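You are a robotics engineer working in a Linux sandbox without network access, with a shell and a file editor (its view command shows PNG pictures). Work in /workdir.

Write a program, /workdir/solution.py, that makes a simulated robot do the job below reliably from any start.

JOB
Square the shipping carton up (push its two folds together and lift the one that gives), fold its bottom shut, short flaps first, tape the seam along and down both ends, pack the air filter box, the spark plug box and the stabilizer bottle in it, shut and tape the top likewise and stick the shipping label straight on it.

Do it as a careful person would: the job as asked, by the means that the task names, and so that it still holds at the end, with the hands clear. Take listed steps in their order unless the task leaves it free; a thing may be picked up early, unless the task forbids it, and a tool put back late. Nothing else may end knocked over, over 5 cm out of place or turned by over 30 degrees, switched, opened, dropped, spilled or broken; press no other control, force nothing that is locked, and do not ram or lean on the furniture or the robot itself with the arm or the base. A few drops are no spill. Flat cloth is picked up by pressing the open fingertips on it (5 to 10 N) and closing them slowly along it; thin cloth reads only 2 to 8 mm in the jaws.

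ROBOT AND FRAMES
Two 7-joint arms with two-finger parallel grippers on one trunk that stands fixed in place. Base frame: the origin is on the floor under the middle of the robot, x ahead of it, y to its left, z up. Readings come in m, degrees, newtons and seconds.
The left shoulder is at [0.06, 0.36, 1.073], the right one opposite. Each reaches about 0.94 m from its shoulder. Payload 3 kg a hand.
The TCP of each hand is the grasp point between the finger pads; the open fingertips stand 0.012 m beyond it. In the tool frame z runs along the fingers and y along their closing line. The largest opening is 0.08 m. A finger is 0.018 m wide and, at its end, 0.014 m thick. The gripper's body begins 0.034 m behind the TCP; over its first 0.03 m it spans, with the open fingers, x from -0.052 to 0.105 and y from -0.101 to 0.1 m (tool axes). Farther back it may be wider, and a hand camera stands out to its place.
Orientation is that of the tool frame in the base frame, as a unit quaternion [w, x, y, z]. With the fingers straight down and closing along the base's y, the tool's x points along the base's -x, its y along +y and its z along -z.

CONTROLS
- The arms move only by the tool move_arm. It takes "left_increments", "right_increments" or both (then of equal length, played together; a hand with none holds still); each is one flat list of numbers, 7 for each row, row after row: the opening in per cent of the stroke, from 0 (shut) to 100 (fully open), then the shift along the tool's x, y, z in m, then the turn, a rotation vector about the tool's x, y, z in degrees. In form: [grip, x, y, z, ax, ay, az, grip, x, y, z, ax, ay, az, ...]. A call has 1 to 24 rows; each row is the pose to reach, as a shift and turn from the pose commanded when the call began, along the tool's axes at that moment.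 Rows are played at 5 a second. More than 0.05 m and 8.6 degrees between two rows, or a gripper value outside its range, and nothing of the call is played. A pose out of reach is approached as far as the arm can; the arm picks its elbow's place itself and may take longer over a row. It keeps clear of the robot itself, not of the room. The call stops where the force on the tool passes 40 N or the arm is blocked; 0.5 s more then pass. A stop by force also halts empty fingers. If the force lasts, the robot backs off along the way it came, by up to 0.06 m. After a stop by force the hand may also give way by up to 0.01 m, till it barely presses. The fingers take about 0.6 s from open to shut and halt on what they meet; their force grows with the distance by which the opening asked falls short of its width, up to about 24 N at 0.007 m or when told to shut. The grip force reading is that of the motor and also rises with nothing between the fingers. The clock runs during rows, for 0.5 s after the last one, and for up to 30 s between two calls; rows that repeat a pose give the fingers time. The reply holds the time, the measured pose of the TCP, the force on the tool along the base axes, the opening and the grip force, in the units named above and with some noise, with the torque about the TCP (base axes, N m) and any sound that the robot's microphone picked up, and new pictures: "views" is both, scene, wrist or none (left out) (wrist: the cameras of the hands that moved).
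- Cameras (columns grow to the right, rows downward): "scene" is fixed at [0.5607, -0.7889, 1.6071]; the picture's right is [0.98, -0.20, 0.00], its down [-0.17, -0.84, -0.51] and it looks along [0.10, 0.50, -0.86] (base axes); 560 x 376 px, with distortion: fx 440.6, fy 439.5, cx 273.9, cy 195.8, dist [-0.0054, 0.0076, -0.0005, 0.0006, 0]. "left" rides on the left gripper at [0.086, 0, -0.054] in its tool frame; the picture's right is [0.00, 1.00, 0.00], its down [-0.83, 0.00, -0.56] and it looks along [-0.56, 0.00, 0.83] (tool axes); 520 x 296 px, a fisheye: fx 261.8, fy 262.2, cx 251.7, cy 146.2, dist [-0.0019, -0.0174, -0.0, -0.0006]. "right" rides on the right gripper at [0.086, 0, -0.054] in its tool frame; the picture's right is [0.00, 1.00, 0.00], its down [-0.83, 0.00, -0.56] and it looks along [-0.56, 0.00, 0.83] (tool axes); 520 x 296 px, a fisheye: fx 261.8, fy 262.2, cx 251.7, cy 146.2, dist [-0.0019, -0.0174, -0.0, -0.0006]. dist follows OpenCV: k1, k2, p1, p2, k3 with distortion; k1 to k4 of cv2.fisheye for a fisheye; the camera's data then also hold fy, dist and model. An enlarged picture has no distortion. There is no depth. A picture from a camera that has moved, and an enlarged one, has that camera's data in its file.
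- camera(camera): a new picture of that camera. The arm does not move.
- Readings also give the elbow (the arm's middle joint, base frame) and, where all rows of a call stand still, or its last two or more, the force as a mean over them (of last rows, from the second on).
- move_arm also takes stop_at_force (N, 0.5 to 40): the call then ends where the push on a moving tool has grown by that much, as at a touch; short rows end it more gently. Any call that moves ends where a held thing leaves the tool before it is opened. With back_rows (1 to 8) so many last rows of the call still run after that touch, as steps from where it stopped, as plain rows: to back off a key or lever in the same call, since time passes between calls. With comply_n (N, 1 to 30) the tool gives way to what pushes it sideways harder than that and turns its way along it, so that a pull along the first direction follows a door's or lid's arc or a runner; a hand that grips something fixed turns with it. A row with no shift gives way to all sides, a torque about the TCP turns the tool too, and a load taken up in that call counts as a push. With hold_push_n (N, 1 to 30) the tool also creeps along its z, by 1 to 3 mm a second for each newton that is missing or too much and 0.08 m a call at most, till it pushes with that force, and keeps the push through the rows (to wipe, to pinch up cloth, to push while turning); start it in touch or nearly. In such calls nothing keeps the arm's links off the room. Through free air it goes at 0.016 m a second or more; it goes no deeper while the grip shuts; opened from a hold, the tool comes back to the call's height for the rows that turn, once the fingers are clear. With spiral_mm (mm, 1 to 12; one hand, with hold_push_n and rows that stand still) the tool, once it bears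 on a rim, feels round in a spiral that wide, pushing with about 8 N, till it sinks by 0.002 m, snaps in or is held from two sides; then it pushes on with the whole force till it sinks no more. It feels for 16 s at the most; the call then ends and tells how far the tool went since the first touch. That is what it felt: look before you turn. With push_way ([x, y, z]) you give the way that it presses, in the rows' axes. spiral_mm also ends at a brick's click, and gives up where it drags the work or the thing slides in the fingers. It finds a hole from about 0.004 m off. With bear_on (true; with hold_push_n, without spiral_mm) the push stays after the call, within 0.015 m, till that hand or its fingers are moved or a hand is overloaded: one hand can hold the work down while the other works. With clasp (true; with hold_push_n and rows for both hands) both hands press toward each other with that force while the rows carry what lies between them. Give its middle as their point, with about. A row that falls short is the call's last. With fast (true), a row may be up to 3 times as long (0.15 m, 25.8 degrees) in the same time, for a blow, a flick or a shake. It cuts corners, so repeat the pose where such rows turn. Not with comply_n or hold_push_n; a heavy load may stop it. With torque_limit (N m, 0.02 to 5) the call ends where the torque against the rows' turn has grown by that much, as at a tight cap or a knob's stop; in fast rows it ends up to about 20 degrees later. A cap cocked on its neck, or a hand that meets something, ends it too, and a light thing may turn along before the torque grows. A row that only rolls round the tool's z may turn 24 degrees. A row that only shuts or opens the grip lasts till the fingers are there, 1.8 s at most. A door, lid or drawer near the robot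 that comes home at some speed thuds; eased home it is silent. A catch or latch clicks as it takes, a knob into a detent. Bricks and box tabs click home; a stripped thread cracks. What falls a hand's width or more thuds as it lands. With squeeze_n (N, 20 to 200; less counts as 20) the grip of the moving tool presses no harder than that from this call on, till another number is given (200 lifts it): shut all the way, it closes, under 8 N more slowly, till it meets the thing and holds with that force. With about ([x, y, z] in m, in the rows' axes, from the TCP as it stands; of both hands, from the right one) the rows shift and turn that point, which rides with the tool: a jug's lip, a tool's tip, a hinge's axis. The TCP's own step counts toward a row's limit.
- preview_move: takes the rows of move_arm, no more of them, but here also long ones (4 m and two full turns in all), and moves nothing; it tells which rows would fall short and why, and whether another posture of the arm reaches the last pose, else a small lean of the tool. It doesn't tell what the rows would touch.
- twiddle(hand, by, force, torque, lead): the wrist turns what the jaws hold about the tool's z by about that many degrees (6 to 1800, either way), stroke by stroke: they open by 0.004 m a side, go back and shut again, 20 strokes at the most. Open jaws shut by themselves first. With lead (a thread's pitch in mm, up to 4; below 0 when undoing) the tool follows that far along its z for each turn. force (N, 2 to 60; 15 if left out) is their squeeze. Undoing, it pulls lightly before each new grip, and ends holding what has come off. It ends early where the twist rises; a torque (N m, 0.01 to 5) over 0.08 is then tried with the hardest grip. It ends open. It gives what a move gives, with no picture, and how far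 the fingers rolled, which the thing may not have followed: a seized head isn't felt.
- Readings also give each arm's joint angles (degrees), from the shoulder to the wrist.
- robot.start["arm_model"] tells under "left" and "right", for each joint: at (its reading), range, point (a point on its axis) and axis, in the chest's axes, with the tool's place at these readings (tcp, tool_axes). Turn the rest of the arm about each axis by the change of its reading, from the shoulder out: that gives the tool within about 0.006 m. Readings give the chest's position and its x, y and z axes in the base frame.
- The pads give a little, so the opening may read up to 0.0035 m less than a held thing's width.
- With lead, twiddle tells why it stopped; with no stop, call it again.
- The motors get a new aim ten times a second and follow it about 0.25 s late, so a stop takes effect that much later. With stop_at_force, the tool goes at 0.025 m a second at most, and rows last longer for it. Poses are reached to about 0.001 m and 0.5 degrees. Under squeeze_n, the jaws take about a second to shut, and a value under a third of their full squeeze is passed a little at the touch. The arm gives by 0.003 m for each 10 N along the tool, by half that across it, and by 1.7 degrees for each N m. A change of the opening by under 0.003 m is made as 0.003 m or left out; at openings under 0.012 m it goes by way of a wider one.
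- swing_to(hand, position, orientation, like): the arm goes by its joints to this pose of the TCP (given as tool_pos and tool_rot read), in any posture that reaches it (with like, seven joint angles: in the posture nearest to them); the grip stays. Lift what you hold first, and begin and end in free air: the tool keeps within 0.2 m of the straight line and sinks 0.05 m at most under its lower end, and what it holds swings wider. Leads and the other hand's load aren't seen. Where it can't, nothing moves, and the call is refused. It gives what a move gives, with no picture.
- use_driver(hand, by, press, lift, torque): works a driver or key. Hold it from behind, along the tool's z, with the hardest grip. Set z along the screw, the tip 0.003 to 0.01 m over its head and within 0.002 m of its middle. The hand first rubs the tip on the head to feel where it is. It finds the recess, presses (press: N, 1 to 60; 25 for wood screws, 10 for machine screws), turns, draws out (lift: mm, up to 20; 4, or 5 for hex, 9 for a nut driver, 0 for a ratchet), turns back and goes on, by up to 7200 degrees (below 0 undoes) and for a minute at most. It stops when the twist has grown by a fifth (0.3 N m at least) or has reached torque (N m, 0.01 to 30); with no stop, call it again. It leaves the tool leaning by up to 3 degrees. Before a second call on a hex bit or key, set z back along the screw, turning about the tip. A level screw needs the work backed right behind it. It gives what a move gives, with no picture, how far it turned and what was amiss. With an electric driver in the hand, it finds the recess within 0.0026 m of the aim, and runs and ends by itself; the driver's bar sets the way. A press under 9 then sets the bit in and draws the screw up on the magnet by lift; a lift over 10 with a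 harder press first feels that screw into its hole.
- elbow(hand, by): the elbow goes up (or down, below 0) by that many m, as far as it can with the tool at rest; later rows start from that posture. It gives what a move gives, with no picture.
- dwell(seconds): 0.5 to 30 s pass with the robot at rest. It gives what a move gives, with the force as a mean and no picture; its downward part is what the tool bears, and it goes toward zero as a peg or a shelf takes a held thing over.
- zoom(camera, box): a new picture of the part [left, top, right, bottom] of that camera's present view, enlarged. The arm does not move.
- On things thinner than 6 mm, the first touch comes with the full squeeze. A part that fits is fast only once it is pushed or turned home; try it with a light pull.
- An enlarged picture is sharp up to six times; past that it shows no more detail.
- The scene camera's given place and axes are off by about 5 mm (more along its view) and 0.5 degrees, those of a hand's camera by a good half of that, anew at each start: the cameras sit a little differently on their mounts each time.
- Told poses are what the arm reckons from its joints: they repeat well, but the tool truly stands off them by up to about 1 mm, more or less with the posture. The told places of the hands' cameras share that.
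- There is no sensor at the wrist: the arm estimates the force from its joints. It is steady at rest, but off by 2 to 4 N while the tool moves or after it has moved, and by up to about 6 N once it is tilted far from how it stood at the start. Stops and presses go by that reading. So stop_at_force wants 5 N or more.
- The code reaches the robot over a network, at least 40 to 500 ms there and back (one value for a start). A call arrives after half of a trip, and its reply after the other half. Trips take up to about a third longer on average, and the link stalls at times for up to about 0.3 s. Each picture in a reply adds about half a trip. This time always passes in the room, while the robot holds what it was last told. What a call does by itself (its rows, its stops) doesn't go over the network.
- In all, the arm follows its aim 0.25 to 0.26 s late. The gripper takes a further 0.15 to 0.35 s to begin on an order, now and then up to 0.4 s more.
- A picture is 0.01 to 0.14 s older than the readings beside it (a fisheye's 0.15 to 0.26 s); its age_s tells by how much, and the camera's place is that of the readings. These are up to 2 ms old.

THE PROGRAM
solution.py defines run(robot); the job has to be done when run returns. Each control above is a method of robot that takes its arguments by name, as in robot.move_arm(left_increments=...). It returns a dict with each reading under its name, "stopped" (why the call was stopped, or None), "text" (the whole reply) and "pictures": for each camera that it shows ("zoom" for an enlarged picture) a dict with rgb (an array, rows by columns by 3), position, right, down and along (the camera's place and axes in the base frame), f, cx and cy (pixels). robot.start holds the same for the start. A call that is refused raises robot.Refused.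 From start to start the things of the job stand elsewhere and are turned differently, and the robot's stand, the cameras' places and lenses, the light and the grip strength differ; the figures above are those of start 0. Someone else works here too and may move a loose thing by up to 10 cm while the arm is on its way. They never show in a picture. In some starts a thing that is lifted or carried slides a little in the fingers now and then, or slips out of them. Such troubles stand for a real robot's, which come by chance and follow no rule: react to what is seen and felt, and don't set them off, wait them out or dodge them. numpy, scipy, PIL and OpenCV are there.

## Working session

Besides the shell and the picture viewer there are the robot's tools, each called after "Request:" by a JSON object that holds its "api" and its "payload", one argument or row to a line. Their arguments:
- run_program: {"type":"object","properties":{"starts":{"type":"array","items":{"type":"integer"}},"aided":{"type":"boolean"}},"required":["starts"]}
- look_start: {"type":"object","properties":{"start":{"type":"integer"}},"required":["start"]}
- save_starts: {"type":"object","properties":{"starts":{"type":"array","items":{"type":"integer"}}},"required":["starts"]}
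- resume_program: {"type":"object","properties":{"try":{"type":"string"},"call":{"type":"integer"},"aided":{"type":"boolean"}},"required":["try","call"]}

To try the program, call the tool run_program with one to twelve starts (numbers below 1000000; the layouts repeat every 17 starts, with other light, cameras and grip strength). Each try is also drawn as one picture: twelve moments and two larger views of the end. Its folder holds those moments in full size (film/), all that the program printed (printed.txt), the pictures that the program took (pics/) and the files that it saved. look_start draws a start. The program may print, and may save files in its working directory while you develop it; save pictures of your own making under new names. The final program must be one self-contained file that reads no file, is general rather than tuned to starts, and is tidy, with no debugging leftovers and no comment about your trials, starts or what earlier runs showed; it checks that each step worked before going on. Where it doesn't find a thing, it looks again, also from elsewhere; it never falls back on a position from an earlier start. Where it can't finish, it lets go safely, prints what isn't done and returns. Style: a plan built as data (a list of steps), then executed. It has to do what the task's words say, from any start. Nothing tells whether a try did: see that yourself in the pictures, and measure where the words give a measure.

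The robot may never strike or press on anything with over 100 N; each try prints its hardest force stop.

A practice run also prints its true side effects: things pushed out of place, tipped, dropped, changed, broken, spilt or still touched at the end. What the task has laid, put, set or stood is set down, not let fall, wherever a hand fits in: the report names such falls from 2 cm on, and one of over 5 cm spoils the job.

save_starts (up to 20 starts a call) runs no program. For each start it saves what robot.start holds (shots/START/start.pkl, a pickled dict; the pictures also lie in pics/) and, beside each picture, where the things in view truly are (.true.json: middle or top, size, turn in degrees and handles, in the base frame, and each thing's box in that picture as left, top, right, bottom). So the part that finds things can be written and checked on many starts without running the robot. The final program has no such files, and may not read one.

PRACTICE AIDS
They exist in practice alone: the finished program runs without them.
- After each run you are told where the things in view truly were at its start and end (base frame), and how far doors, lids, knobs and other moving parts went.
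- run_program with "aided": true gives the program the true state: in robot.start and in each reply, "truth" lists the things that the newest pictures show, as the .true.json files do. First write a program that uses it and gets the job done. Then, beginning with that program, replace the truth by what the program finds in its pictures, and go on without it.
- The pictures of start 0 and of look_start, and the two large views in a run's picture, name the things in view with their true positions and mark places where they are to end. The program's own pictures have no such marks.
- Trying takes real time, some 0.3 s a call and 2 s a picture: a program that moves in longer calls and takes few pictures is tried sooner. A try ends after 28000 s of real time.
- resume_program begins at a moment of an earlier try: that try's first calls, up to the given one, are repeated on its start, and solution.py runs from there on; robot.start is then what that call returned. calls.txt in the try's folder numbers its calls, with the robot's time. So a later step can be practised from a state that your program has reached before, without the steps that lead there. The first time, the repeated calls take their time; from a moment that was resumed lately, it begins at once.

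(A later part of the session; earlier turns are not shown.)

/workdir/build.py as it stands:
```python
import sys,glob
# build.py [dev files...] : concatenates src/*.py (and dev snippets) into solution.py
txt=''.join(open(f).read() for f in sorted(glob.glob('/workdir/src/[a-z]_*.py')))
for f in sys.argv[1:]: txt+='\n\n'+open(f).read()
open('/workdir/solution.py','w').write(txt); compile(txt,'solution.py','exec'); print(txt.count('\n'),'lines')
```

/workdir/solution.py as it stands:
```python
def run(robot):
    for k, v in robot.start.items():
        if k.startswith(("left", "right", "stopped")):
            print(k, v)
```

```bash
cd /workdir && cp bak/solution_101.py solution.py && wc -l solution.py && python3 build.py && cmp solution.py bak/solution_101.py && echo same && ls runs | tail -5 && grep -n "0\.042" src/*.py
```

```text
2412 solution.py
2412 lines
same
102_start64
102_start66
102_start67
103_start73
104_start60
src/h_moves.py:281:    lane = [(-0.14, 0.03, -10), (-0.14, -0.042, -10), (-0.114, 0.005, -10), (0.1, 0.005, -15), (0.13, 0.005, -45),
src/k_job.py:426:        rig.move(right=[gun(-0.14, 0.03, -10), gun(-0.14, -0.042, -10)], turn=4)
src/k_job.py:428:        wall = -0.127 + self.feel(gun(-0.131, -0.042, -10), -carton.a, 7, by_ear=True)[0]
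src/k_job.py:429:        rig.move(right=[gun(wall, -0.042, -10), gun(wall, -0.022, -10)], step=0.004)
```

```bash
cd /workdir && sed -n 225,330p src/h_moves.py && echo ------- && sed -n 370,480p src/k_job.py
```

```text
def holding_down(carton, press):
    """Both left fingertips on the +n long flap beside the tape's lane, the hand leaning away from it."""
    point = carton.c - 0.02 * carton.a + 0.055 * carton.n + (OUTER[2] - press) * Z
    return edge_at(point, aim(-blend(Z, carton.n, 45), carton.n), 100)


# The hand leans so far that the handle all but touches its camera: so the heavy gun cannot droop in the jaws.
GUN_GRASP = Pose(np.array([-0.041, -0.0155, 0.004]), aim(-blend(Z, -X, 17), -X), 0)


def by_the_tail(gun, lean, side):
    """The hand over the end of the gun's handle and leaning away from the roller; side 1 turns its camera toward that."""
    ahead = unit(at_height(gun.R[:, 0], 0))
    return Pose(gun.p + gun.R @ [-0.135, -0.0155, 0] + 0.004 * Z, aim(-blend(Z, -ahead, lean), side * ahead), 70)


TAIL_GRASPS = (-1, 20), (-1, 0), (-1, -15), (1, 20), (1, 0), (1, 40)
HANGING_GUN = np.array([depth * blend(Z, X, angle) + aside * Y
                        for depth in (0.17, 0.28) for angle in (-30, 0, 30) for aside in (-0.05, 0.05)])


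def laying_gun(gun, side):
    """The hand sets the hanging gun on its roller and lets it down flat."""
    ahead = gun.R[:, 0]
    return [gripping(shifted(by_the_tail(gun, 20 + angle / 3, side), 0.29 * (ahead + blend(-ahead, Z, angle))), 0)
            for angle in (85, 70, 55, 40, 25, 12, 3)]


def toppling(gun, way, lean, camera):
    """The shut fingers push over the gun that stands on edge."""
    top = gun.body().c + 0.046 * Z
    return [Pose(top + on * way + up * Z, aim(-blend(Z, camera, lean), camera), 0)
            for on, up in ((-0.055, 0.05), (-0.055, 0), (0.035, 0), (0.035, 0.05))]


def drawing(thing, shift, lean, camera):
    """Both fingertips come down on a thing and draw it over the table."""
    top = at_height(thing.body().c, skin(thing.body())[:, 2].max() + FINGERTIP[2] - 0.0045 + abs(lean) * 0.00013)
    return [Pose(top + on * shift + up * Z, aim(-blend(Z, camera, lean), camera), 20)
            for on, up in ((0, 0.04), (0, 0), (1, 0), (1, 0.04))]


def rolling(carton, along, height, tilt):
    """The gun's frame with it upright in the lane, its roller so far toward -a and over the top."""
    G = frame(blend(-Z, -carton.a, tilt), blend(carton.a, -Z, tilt))
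    return Pose(carton.c - along * carton.a + (OUTER[2] + 0.002 + height) * Z - G @ ROLLER, G)


def pressing(carton, along, tilt, force):
    """As rolling, with the roller on the top, allowing for how the arm gives."""
    stiff, soft = blend(-Z, -carton.a, tilt + 11.5), blend(carton.a, -Z, tilt + 11.5)
    return shifted(rolling(carton, along, 0.01, tilt), -force * (0.00036 * stiff[2] * stiff + 0.0018 * soft[2] * soft))


def taping(carton, _):
    """In outline, where the hands go while they tape."""
    lane = [(-0.14, 0.03, -10), (-0.14, -0.042, -10), (-0.114, 0.005, -10), (0.1, 0.005, -15), (0.13, 0.005, -45),
            (0.125, -0.046, -60), (0.125, -0.046, -38), (0.15, 0.04, -45)]
    return straddling(carton) + [Stroke([holding_down(carton, 0)], [compose(rolling(carton, *at), GUN_GRASP) for at in lane])]


# Where the hand lets each good go: along and across the carton, how much higher than it took the good
# from the table, and its roll and lean in degrees.
Slot = namedtuple("Slot", "along across up roll lean")
PACKING_LEAN = 16
SLOTS = {AIR_FILTER: Slot(-0.036, -0.002, 0.021, -22, 16), SPARK_PLUG: Slot(0.041, -0.004, 0.0245, 23, 17),
         BOTTLE: Slot(0.006, -0.004, 0.0045, 0, PACKING_LEAN)}


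def lowering(carton, slot, taken_at):
    """The right hand in the open carton, its camera over the -n wall."""
    p = at_height(carton.c, taken_at + slot.up) + slot.along * carton.a + slot.across * carton.n
    return Pose(p, rot(-carton.n, slot.roll) @ aim(-blend(Z, carton.n, slot.lean), -carton.n), 60)


def packing(carton, _):
    """In outline, where the right hand goes while it packs."""
    return [Stroke(right=[lowering(carton, slot, TABLE + 2 * KINDS[name].stances[0][1]) for name, slot in SLOTS.items()])]


HANGING_LABEL = np.array([[-0.04, 0, 0.11], [0.04, 0, 0.11]])  # its far corners, seen from the hand


def peeling(feeder):
    """The left hand comes to the label's free end, rises with it as the jaws shut, and draws it off the feeder."""
    ahead = feeder.M[:, 0]
    return [Pose(feeder.c - back * ahead + up * Z, aim(blend(ahead, -Z, 32), -feeder.M[:, 1]), grip)
            for back, up, grip in ((0.099, 0.008, 40), (0.047, 0.008, 40), (0.047, 0.0175, 0), (0.074, 0.059, 0), (0.149, 0.109, 0))]


def label_place(carton):
    return carton.c + OUTER[2] * Z + 0.036 * carton.n


def laying(carton):
    """The left hand lets the hanging label's far edge down on the top, and then the rest of it."""
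    far = label_place(carton) + 0.054 * carton.a
    return [Pose(far - back * carton.a + height * Z, aim(blend(carton.a, -Z, pitch), -carton.n), 0)
            for back, height, pitch in ((0.077, 0.1, 32), (0.077, 0.07, 32), (0.088, 0.052, 34),
                                        (0.096, 0.036, 40), (0.097, 0.026, 46), (0.097, 0.022, 46))]


def labelling(carton, _):
    """The left hand lays the label; the right one holds its far end down while the left finger comes off the glue."""
    def holding(along, height, lean):
        return edge_at(label_place(carton) + along * carton.a + height * Z, aim(-blend(Z, carton.a, lean), carton.a), 30)
-------
        """Whether the arms can follow the carton to a place."""
        strokes, boxes = carrying(self.bench.carton, to), self.bench.obstacles(*GOODS)
        return all(self.rig.ease_from_above(hand, path_of(hand, strokes), boxes) > 2 for hand in HANDS if path_of(hand, strokes))

    def stopover(self, to):
        """Where to set down a carton that cannot be carried to its place in one go."""
        carton, fixed = self.bench.carton, self.bench.solids(*GOODS)
        shifts = sorted(itertools.product((0, 0.04), (0, 0.045, -0.045, 0.09, -0.09), (0, 10, -10)),
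                        key=lambda shift: np.linalg.norm(np.multiply(shift, [1, 1, 0.005])))
        return next((stop for stop in (to.moved(*shift) for shift in shifts[1:]) if not is_at(carton, stop, 2)
                     and clearance(sweep(carrying(carton, stop), carton, stop), fixed) > 0.008 and self.can_carry(stop)), to)

    def handle(self, step):
        """Carry the carton, or work on it where it stands."""
        bench = self.bench
        if not step.done(bench.carton, self.outcome(step, bench.carton)):
            self.get_ready(step)
            carton, goal = bench.carton, self.outcome(step, bench.carton)
            to = self.stopover(goal) if step.strokes is carrying and not self.can_carry(goal) else goal
            strokes = step.strokes(carton, to)
            self.make_room(sweep(strokes, carton, to), 0.006)
            self.guesses = to, carton
            self.perform(strokes)
            bench.look(to, carton)
            require(step.done(bench.carton, goal), f"could not {step.goal}")

    # ---- taping

    def feel(self, pose, way, force, by_ear=False):
        """Move the right hand on from a pose in small steps till it pushes so hard, or the tape is heard to take.

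        Gives how far it went and how hard it pushes.
        """
        rig, gone = self.rig, 0.0
        rig.move(right=pose, step=0.006, hold=3)
        idle = rig.force("right")
        while (push := (idle - rig.force("right")) @ way) < force and not (by_ear and "rip" in rig.heard):
            require(gone < 0.033, "the tape gun does not meet the carton")
            gone += 0.003 if push < 1.5 else 0.0015
            rig.move(right=shifted(pose, gone * way), hold=3)
        return gone, push

    def run_tape(self, carton):
        """With the gun in the right hand: up the far wall, along the seam, down the near wall, and cut.

        True if the tape was heard to run on both walls and not to break before the cut.
        """
        rig, grasp = self.rig, GUN_GRASP

        def gun(along, height, tilt):
            return compose(rolling(carton, along, height, tilt), grasp)

        self.perform(straddling(carton))
        carton = self.bench.carton = carton.folded(LONG, 90)
        rig.travel("right", gun(-0.14, 0.03, -10), self.bench.obstacles(), path_of("right", taping(carton, carton)))
        grasp = seen_gun_grasp(self.bench.view("left"), rig.pose("right"))
        rig.move(right=[gun(-0.14, 0.03, -10), gun(-0.14, -0.042, -10)], turn=4)
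        rig.listen()
        wall = -0.127 + self.feel(gun(-0.131, -0.042, -10), -carton.a, 7, by_ear=True)[0]
        rig.move(right=[gun(wall, -0.042, -10), gun(wall, -0.022, -10)], step=0.004)
        sounds = [rig.listen()]
        rig.move(right=[gun(wall, 0.004, -10), gun(wall + 0.004, 0.015, -10)], step=0.004, hold=0)
        gone, push = self.feel(gun(-0.098, 0.016, -10), -Z, 8)
        grasp = shifted(grasp, (gone - 0.00036 * push - 0.006) * X)
        rig.move(right=compose(pressing(carton, 0, -10, 11), grasp), step=0.005)
        over, straddle = holding_down(carton, -0.02), rig.told["left"]
        rig.move(left=[shifted(straddle, 0.03 * Z), gripping(shifted(straddle, 0.04 * Z + 0.07 * carton.n), 100),
                       shifted(over, 0.04 * Z + 0.06 * carton.n), over])
        rig.move(left=holding_down(carton, 0.014), step=0.005)
        rig.move(right=[compose(pressing(carton, *at), grasp) for at in ((0.06, -10, 11), (0.1, -15, 10), (0.107, -15, 8))]
                 + [gun(0.118, 0.01, -25), gun(0.129, 0.006, -45), gun(0.131, -0.014, -60)], step=0.006, turn=3)
        wall = 0.133 - self.feel(gun(0.133, -0.028, -60), carton.a, 5.5)[0]
        sounds.append(rig.listen())
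        rig.move(right=gun(wall, -0.046, -60), step=0.004)
        sounds.append(rig.listen())
        for tilt in (-48, -42, -38, -34):
            rig.move(right=gun(wall, -0.046, tilt), step=0.004, turn=3, hold=2)
            if "snap" in rig.listen():
                break
        rig.move(right=[gun(0.15, -0.032, -45), gun(0.15, 0.05, -45)])
        rig.move(left=[over, shifted(over, 0.06 * Z + 0.06 * carton.n)])
        return all("rip" in sound and "snap" not in sound for sound in sounds)

    def take_gun(self, pose, *how):
        self.take("right", GUN, Grasp(relative(self.bench.things[GUN].pose, pose), HANDLE), *how)

    def slide_gun(self, gun, to):
        """Whether the gun could be slid to a place, or a part of the way, by the end of its handle."""
        shift, turn = (to.c - gun.c)[:2], bearing((to.M @ gun.M.T)[:, 0])
        for stage in (gun.moved(*on * shift, turning * turn) for on, turning in ((1, 1), (1, 0.5), (1, 0), (0, 0.5))):
            if not is_at(stage, gun, 2) and self.can_slide(gun, stage) and (way := self.free_way(GUN, (
                    [by_the_tail(pose, lean, side) for pose in densify([gun.pose, stage.pose])]
                    for side, lean in TAIL_GRASPS), ["right"])):
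                self.take_gun(way[1][0], 0, FIRM, way[1])
                self.rig.move(right=[gripping(pose, 0) for pose in way[1]], step=0.01, turn=4)
                self.put("right", way[1][-1], 0)
                return True
        return False

    def topple_gun(self, gun):
        """Whether the gun could be pushed over, if there is room so that its right side comes up."""
        for way in unit(at_height(gun.M[:, 2], 0)) * [[-1], [1]]:
            to = gun.moved(*0.09 * way[:2], 0)
            if self.can_slide(gun, to) and (push := self.free_way(GUN, (
                    toppling(gun, way, lean, heading(turn)) for lean in (15, -15, 35) for turn in range(0, 360, 45)))):
                self.shove(push, gun, to)
                return True
        return False

    def flip_gun(self, gun):
        """Whether the gun could be lifted by the end of its handle, so that it hangs, and laid down on its other side."""
```

```bash
cd /workdir && sed -n 1,224p src/h_moves.py
```

```text
# ---------------------------------------------------------------- strokes of the hands

# Waypoints for one hand or both, in m and degrees a row, with rows of rest at the end.  A push of
# `limit` N means a jam; a stroke with `gauge` presses the fingertips on the table to feel its height.
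Stroke = namedtuple("Stroke", "left right step turn hold limit gauge", defaults=[None, None, 0.018, 8, 1, None, False])


def pair(sides, pose_for, stages, **pace):
    """A stroke through some stages in which each hand works on its own side of the carton."""
    return Stroke(*([pose_for(k, *np.atleast_1d(stage)) for stage in stages] for k in sides), **pace)


def path_of(hand, strokes):
    return [pose for stroke in strokes for pose in getattr(stroke, hand) or ()]


def edge_at(point, R, grip):
    """The pose that puts the fingertips' edge on the camera's side at a point."""
    return Pose(point - R @ FINGERTIP, R, grip)


def way(carton, to, lift):
    """The carton on its way to another place or stance, so far over the table."""
    over = [carton.posed(pose.p, pose.R).pose for pose in [carton.pose] + interpolate(carton.pose, to.pose, 12)]
    return [shifted(pose, lift * Z) for pose in over] + over[-1:]


def carried(pose, carton, to, lift):
    return [compose(stage, relative(carton.pose, pose)) for stage in way(carton, to, lift)]


def dragging(carton, to):
    """Both fingertips of the right hand press on the flat carton and slide it along."""
    press = Pose(at_height(carton.c + 0.02 * carton.a, TABLE + 0.019), level(carton.yaw + 90) @ DOWN, 100)
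    path = carried(press, carton, to, 0)
    return [Stroke(right=[shifted(press, 0.02 * Z)]), Stroke(right=[press], step=0.005, hold=2),
            Stroke(right=path, step=0.012, turn=3), Stroke(right=[shifted(path[-1], 0.04 * Z)])]


# By the walls' angle: the left hand's lean, its height on the wall, and how far the carton slides along.
RISING = np.array([(20, 10, 0.004, 0), (26, 15, 0.0055, 0), (32, 22, 0.0075, 0.005), (40, 30, 0.01, 0.01),
                   (48, 38, 0.013, 0.02), (56, 45, 0.016, 0.03), (64, 52, 0.024, 0.04), (72, 58, 0.032, 0.05),
                   (80, 64, 0.04, 0.05), (90, 70, 0.045, 0.05)])


def squared(carton):
    slide = RISING[-1, 3] - np.interp(carton.skew, RISING[:, 0], RISING[:, 3])
    return lying(carton.wall(2) + slide * carton.a, carton.yaw, 90)


def squaring(carton, to):
    """Push the folds together, lift the right one and bend the walls past square, so that they stay."""
    a = carton.a
    left_fold, right_fold = (at_height(carton.wall(2), TABLE) + along * a for along in (-0.11, 0.26))

    def edge(k, point, lean):
        out = (-a, a)[k]
        return edge_at(point, aim(-blend(Z, out, lean), -out), 60)

    def flat(k, inward, up):
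        if k == 0:
            return edge(0, left_fold + inward * a + (0.003 + up) * Z, 8)
        return edge(1, right_fold - inward * a + (0.0088 + up) * Z, 12)

    def rising(k, angle, out=0.0, up=0.0):
        lean, height, slide = (np.interp(angle, RISING[:, 0], column) for column in RISING.T[1:])
        middle, wall = at_height(to.c, TABLE + 0.0035 + up) + (slide - RISING[-1, 3]) * a, blend(a, Z, angle)
        if k == 0:
            point = middle - (0.107 + out) * a + (height - 0.0035) / wall[2] * wall + CARD * blend(Z, -a, angle)
            return edge(0, point, lean)
        return edge(1, middle + (0.11 + out) * a + 0.15 * wall - (0.006 * Z if angle > 50 else 0.002 * a), 12)

    if carton.skew < 12:
        start = [pair((0, 1), flat, [(-0.008, 0.012)]),
                 Stroke([flat(0, -0.008, -0.003)], [flat(1, -0.008, -0.0076)], step=0.004, hold=2, gauge=True),
                 pair((0, 1), flat, [(-0.008, 0)], step=0.004, hold=2),
                 pair((0, 1), flat, [(0.015, 0)], step=0.002, hold=2),
                 Stroke(right=[flat(1, 0.015, 0.03)], step=0.003)]
    else:
        first = max(20, carton.skew)
        up = 0.0085 if first > 50 else 0.001
        start = [pair((0, 1), rising, [(first, 0.02, up)]),
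                 pair((0, 1), rising, [(first, -0.003, up), (first, -0.002, 0)], step=0.004)]
    aside = rising(0, 90, 0.12, 0.15)._replace(R=rising(0, 50).R)
    return start + [
        pair((0, 1), rising, [angle for angle in RISING[:, 0] if angle > min(carton.skew, 89)], step=0.008),
        Stroke(left=[rising(0, 90, 0.03, 0.02), aside], step=0.03),
        Stroke(right=[rising(1, angle) for angle in (100, 110, 120, 130)], step=0.008, hold=60),
        Stroke(right=[rising(1, angle, 0.03, 0.02) for angle in (130, 110, 90)], step=0.012),
        Stroke(right=[rising(1, 90, 0.06, 0.05)])]


def clasping(carton, to, sides, offset, camera):
    """Clasp two opposite walls between the hands and tip the carton over."""
    def hold(k, away):
        out = carton.outward(k)
        return edge_at(carton.wall(k) + offset + (CARD + away) * out, aim(-blend(out, camera, 13), camera), 50)

    tight, loose, clear = ([carried(hold(k, away), carton, to, 0.012) for k in sides] for away in (-0.0045, 0.02, 0.035))
    return [pair(sides, hold, [0.02]), pair(sides, hold, [-0.0045], step=0.006, hold=2),
            Stroke(*(path[:1] for path in tight), step=0.006),
            Stroke(*(path[1:-1] for path in tight), step=0.01, turn=4),
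            Stroke(*(path[-1:] for path in tight), step=0.004, hold=2),
            Stroke(*([near[-1], shifted(far[-1], 0.04 * Z)] for near, far in zip(loose, clear)))]


def edge_pinch(carton, k, angle, grip, aside=0.0, slant=0):
    """The jaws over the free edge of a long flap, the camera toward -a and slanted that way."""
    hinge, along, normal = carton.flap(k, angle)
    p = hinge + (FLAP - 0.014) * along + CARD / 2 * normal + aside * carton.a
    return Pose(p, aim(-blend(along, -carton.a, slant), -carton.a), grip)


def by_the_flap(carton, to, hand, lift, aside, slant):
    """Carry the carton by its -n long flap."""
    pinch = edge_pinch(carton, 2, carton.flaps[2], 50, aside, slant)
    path = carried(gripping(pinch, 0), carton, to, lift)
    loose = gripping(path[-1], 50)
    return [Stroke(**{hand: poses}, **pace) for poses, pace in (
        ([backed(pinch, 0.045)], {}), ([pinch], {}), ([gripping(pinch, 0)], dict(hold=5)),
        (path[:-1], dict(turn=5)), (path[-1:], dict(step=0.006)), ([loose], dict(hold=4)), ([backed(loose, 0.05)], {}))]


def carrying(carton, to):
    """Bring the carton to another place or stance in the way that its present stance allows."""
    if carton.skew < 12:
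        return dragging(carton, to)
    if abs(carton.n[2]) > 0.9:
        return clasping(carton, to, SHORT, 0.03 * carton.n + 0.018 * carton.u, blend(carton.n, carton.u, 54))
    if carton.flaps[2:].max() > 20 and carton.u[2] > 0.9:
        return clasping(carton, to, (3, 2), 0.025 * carton.u, blend(carton.u, -carton.a, 15))
    if carton.u[2] < -0.9:
        return clasping(carton, to, LONG, -0.055 * carton.a - 0.012 * carton.u, blend(-carton.u, -carton.a, 40))
    if abs(carton.a[2]) > 0.9:
        return by_the_flap(carton, to, "left", 0.012, -0.06, 35)
    return by_the_flap(carton, to, "right", 0.002, 0, 0)


def pushing(carton, k, angle, radius, lean, camera):
    """The open hand leaning outward, its inmost fingertip corners on a flap's outer face."""
    hinge, along, normal = carton.flap(k, angle)
    out = carton.outward(k)
    R = aim(-blend(Z, out, lean), camera)
    corners = np.array([(x, side * y, z) for side in (-1, 1) if side * R[:, 1] @ out < 0.1
                        for x in (-.009, .009) for y in (0.04, 0.054) for z in (0.0123, 0)]) @ R.T
    heights = corners @ normal
    weights = np.exp((heights.min() - heights) / 0.001)
    spot = weights @ corners / weights.sum()
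    return Pose(hinge + radius * along - spot + (CARD + spot @ normal - heights.min()) * normal, R, 100)


def creasing_short(carton, _):
    """Push both short flaps far inward and hold them there, so that they spring back to shut."""
    def push(k, angle, out=0.0, up=0.0):
        radius, lean = np.interp(angle, [0, 60, 135], [0.062, 0.05, 0.04]), np.interp(angle, [-45, 0, 135], [62, 45, 25])
        return shifted(pushing(carton, k, angle, radius, lean, -carton.n), out * carton.outward(k) + up * Z - 0.015 * carton.n)

    first = carton.flaps[:2].min() - 8
    return [pair(SHORT, push, [(first, 0.03, 0.01)]), pair(SHORT, push, np.linspace(first, 135, 14), step=0.01),
            pair(SHORT, push, [141, 147], step=0.004, hold=75),
            pair(SHORT, push, [135, 115, 100, 80, 60, (40, 0.02, 0.03)])]


def creasing_long(carton, _):
    """Push both long flaps down on the short ones; they spring back half way."""
    def push(k, angle, away=0.0):
        radius, lean = np.interp(angle, [0, 76], [0.06, 0.05]), np.interp(angle, [-30, 0, 76], [55, 50, 40])
        return shifted(pushing(carton, k, angle, radius, lean, carton.outward(k)), away * (carton.outward(k) + Z))

    first = carton.flaps[2:].min() - 12
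    return [pair((3, 2), push, [(first, 0.01)]), pair((3, 2), push, [first, first + 20], step=0.008),
            pair((3, 2), push, np.linspace(first + 20, 84, 9), step=0.005, hold=0, limit=24),
            pair((3, 2), push, [84], hold=40), pair((3, 2), push, [60, 40, 25, (25, 0.03)])]


def spreading(carton, sides, widest):
    """Bend two opposite flaps outward with the fingertips, from within."""
    def press(k, angle, back=0.0):
        hinge, along, _ = carton.flap(k, angle)
        out = carton.outward(k)
        return backed(edge_at(hinge + 0.058 * along, aim(-blend(Z, out, 25), out), 60), back)

    first = carton.flaps[list(sides)].max() + 14
    return [pair(sides, press, [(first, 0.05)]), pair(sides, press, [first], step=0.015),
            pair(sides, press, np.linspace(first, widest, 9), step=0.01, hold=10),
            pair(sides, press, [*np.linspace(widest, -15, 6), (-15, 0.05)], step=0.015)]


def spreading_short(carton, _):
    return spreading(carton, SHORT, -82)


def spreading_long(carton, _):
    return spreading(carton, (3, 2), -88)


def raising_long(carton, _):
    """Pinch both spread long flaps and roll them up again."""
    def pinch(k, share, grip, back=0.0):
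        angle = carton.flaps[k] + share * (-2 - carton.flaps[k])
        return backed(edge_pinch(carton, k, angle, grip, *((0.068, 0), (-0.068, 20))[k - 2]), back)

    return [pair((3, 2), pinch, [(0, 50, 0.045)]), pair((3, 2), pinch, [(0, 50)]),
            pair((3, 2), pinch, [(0, 0)], hold=5),
            pair((3, 2), pinch, [(share, 0) for share in np.linspace(0, 1, 7)], turn=5, hold=8),
            pair((3, 2), pinch, [(0.75, 0)], turn=5), pair((3, 2), pinch, [(0.75, 50)], hold=4),
            pair((3, 2), pinch, [(0.75, 50, 0.05)])]


def straddling(carton):
    """The left hand brings both long flaps down, one fingertip on each, near the -a end."""
    def pose(angle, half, press=0.0):
        c, s = cos_sin(angle)
        height = HALF[2] + ((HALF[1] - half) * c + CARD) / s - press
        R = aim(-blend(Z, -carton.a, 35), -carton.a)
        return edge_at(carton.c - 0.07 * carton.a + height * Z, R, grip_for(2 * half))

    return [Stroke([pose(30, 0.04, -0.02)]),
            Stroke([pose(*stage) for stage in ((30, 0.04), (40, 0.04), (50, 0.036), (60, 0.03), (75, 0.022),
                                               (90, 0.018), (90, 0.018, 0.008))], step=0.006)]
```

```bash
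cd /workdir && cat src/c_arm.py
```

```text
# ---------------------------------------------------------------- the arms

class Arm:
    """Kinematics of one arm, to foresee whether it can follow a path."""

    def __init__(self, start, hand):
        model = start["arm_model"][hand]
        chest = np.array(start["chest position"])
        self.zero = np.array(model["at"], float)
        self.low, self.high = np.array(model["range"], float).T
        self.points = np.array(model["point"]) + chest
        self.axes = np.array([unit(a) for a in model["axis"]])
        self.tcp = np.array(model["tcp"]) + chest
        self.tool = np.array(model["tool_axes"]).T
        self.shoulder = self.points[1]

    def forward(self, q):
        R, t, points, axes = np.eye(3), np.zeros(3), [], []
        for p, a, turn in zip(self.points, self.axes, np.radians(q - self.zero)):
            points.append(R @ p + t)
            axes.append(R @ a)
            R = R @ from_vector(a * turn)
            t = points[-1] - R @ p
        return R @ self.tcp + t, R @ self.tool, np.array(points), np.array(axes)

    def solve(self, pose, q, rounds=20):
        """Joint angles for a pose, reached from q, and how far they miss it."""
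        middle, half = (self.high + self.low) / 2, (self.high - self.low) / 2
        for i in range(rounds + 1):
            p, R, points, axes = self.forward(q)
            miss = np.r_[pose.p - p, 0.3 * cv2.Rodrigues(pose.R @ R.T)[0].ravel()]
            if i == rounds or (i > 2 and miss @ miss < 1e-7):
                return q, np.linalg.norm(miss)
            J = np.vstack([np.cross(axes, p - points).T, 0.3 * axes.T])
            u = (q - middle) / half
            weighted = J.T / (1 + (25 * np.maximum(np.abs(u) - 0.8, 0)) ** 2)[:, None]
            solver = weighted @ np.linalg.inv(J @ weighted + 1e-4 * np.eye(6))
            away = -0.15 * u ** 7
            step = solver @ (miss - J @ away) + away
            step *= min(1, 0.25 / (np.abs(step).max() + 1e-9))
            q = np.clip(q + np.degrees(step), self.low + 1, self.high - 1)

    def stretch(self, places, directions):
        """The least distance from shoulder to wrist with the tool at these places, pointing these ways."""
        way = self.shoulder - places + 0.21 * directions
        along = (way * directions).sum(-1)
        return np.hypot(np.sqrt((way ** 2).sum(-1) - along ** 2) - 0.088, along)

    def room(self, q):
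        """Degrees left to the nearest joint limit or to the outstretched elbow."""
        return min((q - self.low).min(), (self.high - q).min(), q[3] - 35)

    def follow(self, poses, q):
        """The postures along a path, or None where the arm would fall short."""
        postures = []
        for pose in poses:
            q, miss = self.solve(pose, q)
            if miss > 0.002:
                return None
            postures.append(q)
        return postures

    def postures(self, pose):
        """Some different ways to stand at a pose, with the elbow up."""
        found = []
        azimuth = bearing(pose.p - self.shoulder)
        for swivel, roll in itertools.product((0, 50, -50), (-150, -45, 60)):
            seed = np.array([azimuth - swivel, 45, swivel, 100, 0, 70, roll], float)
            q, miss = self.solve(pose, seed, 60)
            if miss < 0.002 and all(np.abs(q - other).max() > 15 for other in found):
                found.append(q)
        return found

    def plain_posture(self, pose):
        """The posture for a pose with the elbow straight up."""
        q = np.array([bearing(pose.p - self.shoulder), 20, 0, 110, 0, 60, -45])
        for _ in range(4):
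            q, _ = self.solve(pose, q * [1, 1, 0, 1, 1, 1, 1], 30)
        return q

    def links(self, q):
        """Centres of balls of 6 cm radius that stand for the forearm and the wrist."""
        p, R, points, _ = self.forward(q)
        return np.vstack([np.linspace(points[3], points[5], 5), p - 0.2 * R[:, 2]])


def slab(front, back, pitch):
    """Points on the skin between two rectangles, each (x0, x1, y0, y1, z)."""
    points = []
    layers = int(abs(back[4] - front[4]) / pitch) + 2
    for k, (x0, x1, y0, y1, z) in enumerate(np.linspace(front, back, layers)):
        xs = np.linspace(x0, x1, int((x1 - x0) / pitch) + 2)
        ys = np.linspace(y0, y1, int((y1 - y0) / pitch) + 2)
        points += [(x, y, z) for x in xs for y in ys
                   if k in (0, layers - 1) or x in (x0, x1) or y in (y0, y1)]
    return np.array(points)


NOTHING = np.zeros((0, 3))
CAMERA = np.array([0.086, 0, -0.054])
FINGERTIP = np.array([0.009, 0, 0.0123])
FINGER = np.vstack([
    slab((-.009, .009, 0, .014, .0123), (-.009, .009, 0, .014, -.006), 0.01),
    slab((-.009, .009, .008, .014, -.006), (-.0105, .0105, .012, .026, -.024), 0.01),
    slab((-.0105, .0105, .012, .026, -.03), (-.0105, .0105, .012, .026, -.034), 0.02)])
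HOUSING = np.vstack([
    slab((-.016, .016, -.096, .096, -.034), (-.021, .021, -.102, .102, -.05), 0.017),
    slab((-.021, .021, -.102, .102, -.062), (-.027, .027, -.1, .1, -.12), 0.02),
    slab((-.052, -.028, -.022, .022, -.042), (-.052, -.028, -.022, .022, -.085), 0.02),
    slab((-.013, .013, -.013, .013, .013), (-.013, .013, -.013, .013, -.013), 0.015)
    @ rot(Y, -34).T + [.093, 0, -.065],
    np.linspace([.03, 0, -.092], [.08, 0, -.07], 5),
    [0.047 * heading(a) - h * Z for a in range(0, 360, 30) for h in (.125, .145, .17)]])


def half_gap(grip):
    return grip * 0.0004


def grip_for(gap):
    return float(np.clip(gap / 0.0008, 0, 100))


def fingers(grip):
    finger = FINGER + half_gap(grip) * Y
    return np.vstack([finger, finger * [1, -1, 1]])


def placed(points, pose):
    return points @ pose.R.T + pose.p


def hand_shape(grip):
    return np.vstack([HOUSING, fingers(grip)])


def clearance(points, boxes):
    """The least distance of the points from the boxes."""
    points = np.reshape(points, (-1, 3))
    return min([distance_to(box, points).min(initial=1.0) for box in boxes], default=1.0)


def between(a, b, step, turn):
    """How many rows it takes from one pose to the next."""
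    rows = max(np.linalg.norm(b.p - a.p) / step, angle_between(a.R, b.R) / turn)
    return max(1, int(np.ceil(rows - 1e-3)))


def interpolate(a, b, rows):
    turn = to_vector(a.R.T @ b.R)
    return [Pose(a.p + (b.p - a.p) * f, a.R @ from_vector(turn * f), b.grip)
            for f in np.arange(1, rows + 1) / rows]


def densify(path, step=0.04, turn=10):
    dense = list(path[:1])
    for a, b in zip(path, path[1:]):
        dense += interpolate(a, b, between(a, b, step, turn))
    return dense


def tilt_and_twist(R):
    """A tool frame as a tilt out of the plumb (a rotation vector) and a twist about it."""
    axis = np.cross(-Z, R[:, 2])
    tilt = axis / (np.linalg.norm(axis) + 1e-12) * np.arccos(np.clip(-R[2, 2], -1, 1))
    return tilt, bearing(from_vector(-tilt) @ R[:, 0])


def glide(a, b, long_way):
    """Poses from a to b with the fingers kept downward, twisting the short or the long way."""
    (tilt0, twist0), (tilt1, twist1) = tilt_and_twist(a.R), tilt_and_twist(b.R)
    twist = wrap(twist1 - twist0)
    if long_way:
        twist -= 360 * np.sign(twist)
    turn = np.hypot(twist, np.degrees(np.linalg.norm(tilt1 - tilt0)))
    rows = int(max(np.linalg.norm(b.p - a.p) / 0.04, turn / 7.5)) + 1
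    return [Pose(a.p + (b.p - a.p) * f,
                 from_vector(tilt0 + (tilt1 - tilt0) * f) @ aim(-Z, heading(twist0 + twist * f)), b.grip)
            for f in np.arange(1, rows + 1) / rows]


class Rig:
    """The robot, moved by poses in the base frame."""

    def __init__(self, robot):
        self.robot = robot
        self.reading = dict(robot.start)
        self.arms = {hand: Arm(robot.start, hand) for hand in HANDS}
        self.told = {hand: self.pose(hand)._replace(grip=grip_for(self.gap(hand))) for hand in HANDS}
        self.load = dict.fromkeys(HANDS, NOTHING)
        self.heard = ""

    def call(self, control, **arguments):
        try:
            reply = getattr(self.robot, control)(**arguments)
        except self.robot.Refused as refusal:
            raise Trouble(f"{control} was refused: {refusal}") from None
        self.reading.update(reply)
        self.heard += "".join(line for line in reply["text"].splitlines() if line.startswith("heard"))
        return reply

    def listen(self):
        """What was heard since the last time of asking."""
        heard, self.heard = self.heard, ""
        return heard

    def pose(self, hand):
        w, x, y, z = self.reading[hand + "_tool_rot"]
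        return Pose(np.array(self.reading[hand + "_tool_pos"]), Rotation.from_quat([x, y, z, w]).as_matrix())

    def force(self, hand):
        return np.array(self.reading[hand + "_ft_force"])

    def gap(self, hand):
        return self.reading[hand + "_finger_gap"]

    def joints(self, hand):
        return np.array(self.reading[hand + "_joint angles"], float)

    def miss(self, hand):
        """How far the tool stands from where it was told to, in m and in degrees."""
        told, pose = self.told[hand], self.pose(hand)
        return np.linalg.norm(pose.p - told.p), angle_between(pose.R, told.R)

    def settle(self, hand):
        self.told[hand] = self.pose(hand)._replace(grip=self.told[hand].grip)

    def dwell(self, seconds):
        self.call("dwell", seconds=seconds)

    def play(self, rows, **options):
        """Play rows of poses; True where a touch that was asked for ended them."""
        count = len(next(iter(rows.values())))
        size = -(-count // -(-count // 24))
        for first in range(0, count, size):
            arguments = {}
            for hand, poses in rows.items():
                p, R, _ = self.told[hand]
                arguments[hand + "_increments"] = [
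                    float(v) for row in poses[first:first + size]
                    for v in (row.grip, *R.T @ (row.p - p), *np.degrees(to_vector(R.T @ row.R)))]
            stopped = self.call("move_arm", views="none", **arguments, **options)["stopped"]
            short = []
            for hand, poses in rows.items():
                self.told[hand] = poses[first:first + size][-1]
                distance, angle = self.miss(hand)
                if stopped or distance > 0.03 or angle > 8:
                    self.settle(hand)
                    short.append(hand)
                if stopped and f"{hand} hand): the held thing left" in stopped:
                    self.load[hand] = NOTHING
            if stopped and "stop_at_force" in options:
                return True
            require(not short, f"the {' and '.join(short)} arm stopped short ({stopped or 'out of reach'})")
        return False

    def move(self, left=None, right=None, step=0.018, turn=8, hold=1, **options):
        """Move one hand or both in step through waypoints, at so many m and degrees a row."""
        paths = {hand: [path] if isinstance(path, Pose) else list(path)
                 for hand, path in zip(HANDS, (left, right)) if path is not None}
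        rows = {hand: [self.told[hand]] for hand in paths}
        for i in range(max(map(len, paths.values()))):
            goals = {hand: path[min(i, len(path) - 1)] for hand, path in paths.items()}
            count = max(between(rows[hand][-1], goal, step, turn) for hand, goal in goals.items())
            for hand, goal in goals.items():
                last = rows[hand][-1]
                rows[hand] += interpolate(last, goal if goal.grip is not None else gripping(goal, last.grip), count)
        return self.play({hand: r[1:] + r[-1:] * hold for hand, r in rows.items()}, **options)

    def set_grip(self, hand, grip, **options):
        self.move(**{hand: gripping(self.told[hand], grip)}, hold=5, **options)

    def outline(self, hand, pose):
        return placed(np.vstack([hand_shape(pose.grip), self.load[hand]]), pose)

    def other_hand(self, hand):
        """Boxes round the other hand and its wrist."""
        p, R, _ = self.told[OTHER[hand]]
        return [Box(p - 0.06 * R[:, 2], R, np.array([0.05, 0.12, 0.09])),
                Box(p - 0.07 * R[:, 2] + 0.06 * R[:, 0], R, np.array([0.07, 0.035, 0.05])),
                Box(p - 0.22 * R[:, 2], R, np.array([0.08, 0.08, 0.08]))]

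    def ease(self, hand, poses, q, boxes):
        """Degrees of room that the arm keeps along poses; negative if it cannot follow them."""
        arm = self.arms[hand]
        postures = arm.follow(poses, q)
        if postures is None:
            return -1
        links = np.vstack([arm.links(q) for q in postures[::2]])
        if min(clearance(links, boxes), links[:, 2].min() - TABLE) < 0.055:
            return -1
        return min(arm.room(q) for q in postures[len(postures) // 8:])

    def best_ease(self, hand, path, boxes=()):
        """The room that the arm keeps along a path if it starts in its best posture for it."""
        return max((self.ease(hand, densify(path, 0.06, 20), q, boxes) for q in self.arms[hand].postures(path[0])),
                   default=-1)

    def ease_from_above(self, hand, path, boxes=()):
        """The same, if the hand has to come down to the path first."""
        return self.best_ease(hand, [path[0]._replace(p=at_height(path[0].p, max(path[0].p[2], 1.0))), *path], boxes)

    def routes(self, hand, goal, boxes):
        """Free ways to a goal, up, across and down: the lowest for either sense of twist."""
        here = self.told[hand]
        boxes = boxes + self.other_hand(hand)
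        ends = min(clearance(self.outline(hand, gripping(pose, goal.grip)), boxes) for pose in (here, goal))
        floor = TABLE + (0.085 if np.linalg.norm((goal.p - here.p)[:2]) > 0.05 else 0.01)
        for long_way in (False, True):
            for z in np.arange(min(here.p[2], goal.p[2]), 1.22, 0.03):
                a, b = (Pose(at_height(pose.p, max(z, pose.p[2])), pose.R, goal.grip) for pose in (here, goal))
                across = glide(a, b, long_way)
                points = np.vstack([self.outline(hand, pose) for pose in [a] + across])
                if clearance(points, boxes) > min(0.025, ends - 0.002) and points[:, 2].min() > floor:
                    yield [gripping(a, here.grip)] + across + [goal]
                    break

    def travel(self, hand, goal, boxes, then=()):
        """Go to a goal clear of the boxes, in a posture in which the arm can go on through `then`."""
        goal = goal if goal.grip is not None else gripping(goal, self.told[hand].grip)
        after = densify([goal, *then])
        outline = self.outline(hand, goal)
        require(min(clearance(outline, boxes), outline[:, 2].min() - TABLE) > 0,
                f"there is no room for the {hand} hand at {np.round(goal.p, 2)}")
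        routes = list(self.routes(hand, goal, boxes))
        best, room = None, 0
        for route in routes:
            ease = self.ease(hand, densify([self.told[hand]] + route) + after, self.joints(hand), boxes)
            if ease > room + 4 * (best is not None):
                best, room = route, ease
            if room > 12:
                break
        if room < (1 if len(self.load[hand]) else 6):  # a swing may turn a load in the jaws
            best = self.swing(hand, goal, after, boxes, room) or best
        require(best, f"the {hand} arm finds no way to {np.round(goal.p, 2)}")
        near = shifted(goal, min(0.14, best[-2].p[2] - goal.p[2]) * Z)
        self.move(**{hand: best[:-1] + densify([near, goal], 0.02)}, step=0.045, turn=8.4)
        distance, angle = self.miss(hand)
        if distance > 0.002 or angle > 0.8:
            self.settle(hand)
            self.move(**{hand: goal})
            require(self.miss(hand)[0] < 0.005, f"the {hand} arm does not reach {np.round(goal.p, 2)}")

    def swing(self, hand, goal, after, boxes, to_beat):
        """Change to a better posture high over the table, if need be with the fingers plumb; gives the way on from there."""
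        here, arm = self.told[hand], self.arms[hand]

        def raised(pose, z, inward=0.0, plumb=False):
            p = pose.p + inward * unit(at_height(arm.shoulder - pose.p, 0))
            R = aim(-Z, heading(tilt_and_twist(pose.R)[1])) if plumb else pose.R
            return Pose(at_height(p, max(z, p[2])), R, pose.grip)

        for plumb in False, True:
            rest = [raised(goal, 1.1, 0.08, plumb), raised(goal, 1.0), goal]
            options = sorted((self.ease(hand, densify(rest) + after, q, boxes), q.tolist()) for q in arm.postures(rest[0]))
            postures = [q for room, q in options[::-1] if room > to_beat + 2]
            if not postures and not plumb:
                return None
            self.move(**{hand: [raised(here, 1.0), raised(here, 1.1, 0.05, plumb)]}, step=0.04)
            if any(self.swing_to(hand, rest[0], q) for q in postures):
                return rest
        raise Trouble(f"the {hand} arm cannot change its posture")

    def swing_to(self, hand, pose, posture):
        """Whether the arm could go to a pose by its joints."""
        x, y, z, w = map(float, Rotation.from_matrix(pose.R).as_quat())
        with contextlib.suppress(Trouble):
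            self.call("swing_to", hand=hand, position=pose.p.tolist(), orientation=[w, x, y, z], like=list(map(float, posture)))
            self.settle(hand)
            return True
        return False

    def unwind(self, hand):
        """Free an arm that has run into a joint's limit: raise it from the shoulder, and let it take its plain posture."""
        arm, here = self.arms[hand], self.told[hand]
        if arm.room(self.joints(hand)) < 2:
            reach = here.p - arm.shoulder
            turn = rot(unit(np.cross(reach, Z)), np.degrees(max(1.1 - here.p[2], 0) / np.linalg.norm(reach)))
            self.move(**{hand: Pose(arm.shoulder + turn @ reach, turn @ here.R)})
            plain = Pose(at_height(arm.shoulder + 0.5 * unit(at_height(reach, 0)), 1.12), DOWN)
            self.swing_to(hand, plain, arm.plain_posture(plain))

    def straighten(self, hand):
        """With the hand high over the table, bring an elbow that has wandered aside back up."""
        if abs(self.joints(hand)[2]) > 50:
            self.swing_to(hand, self.told[hand], self.arms[hand].plain_posture(self.told[hand]))
```

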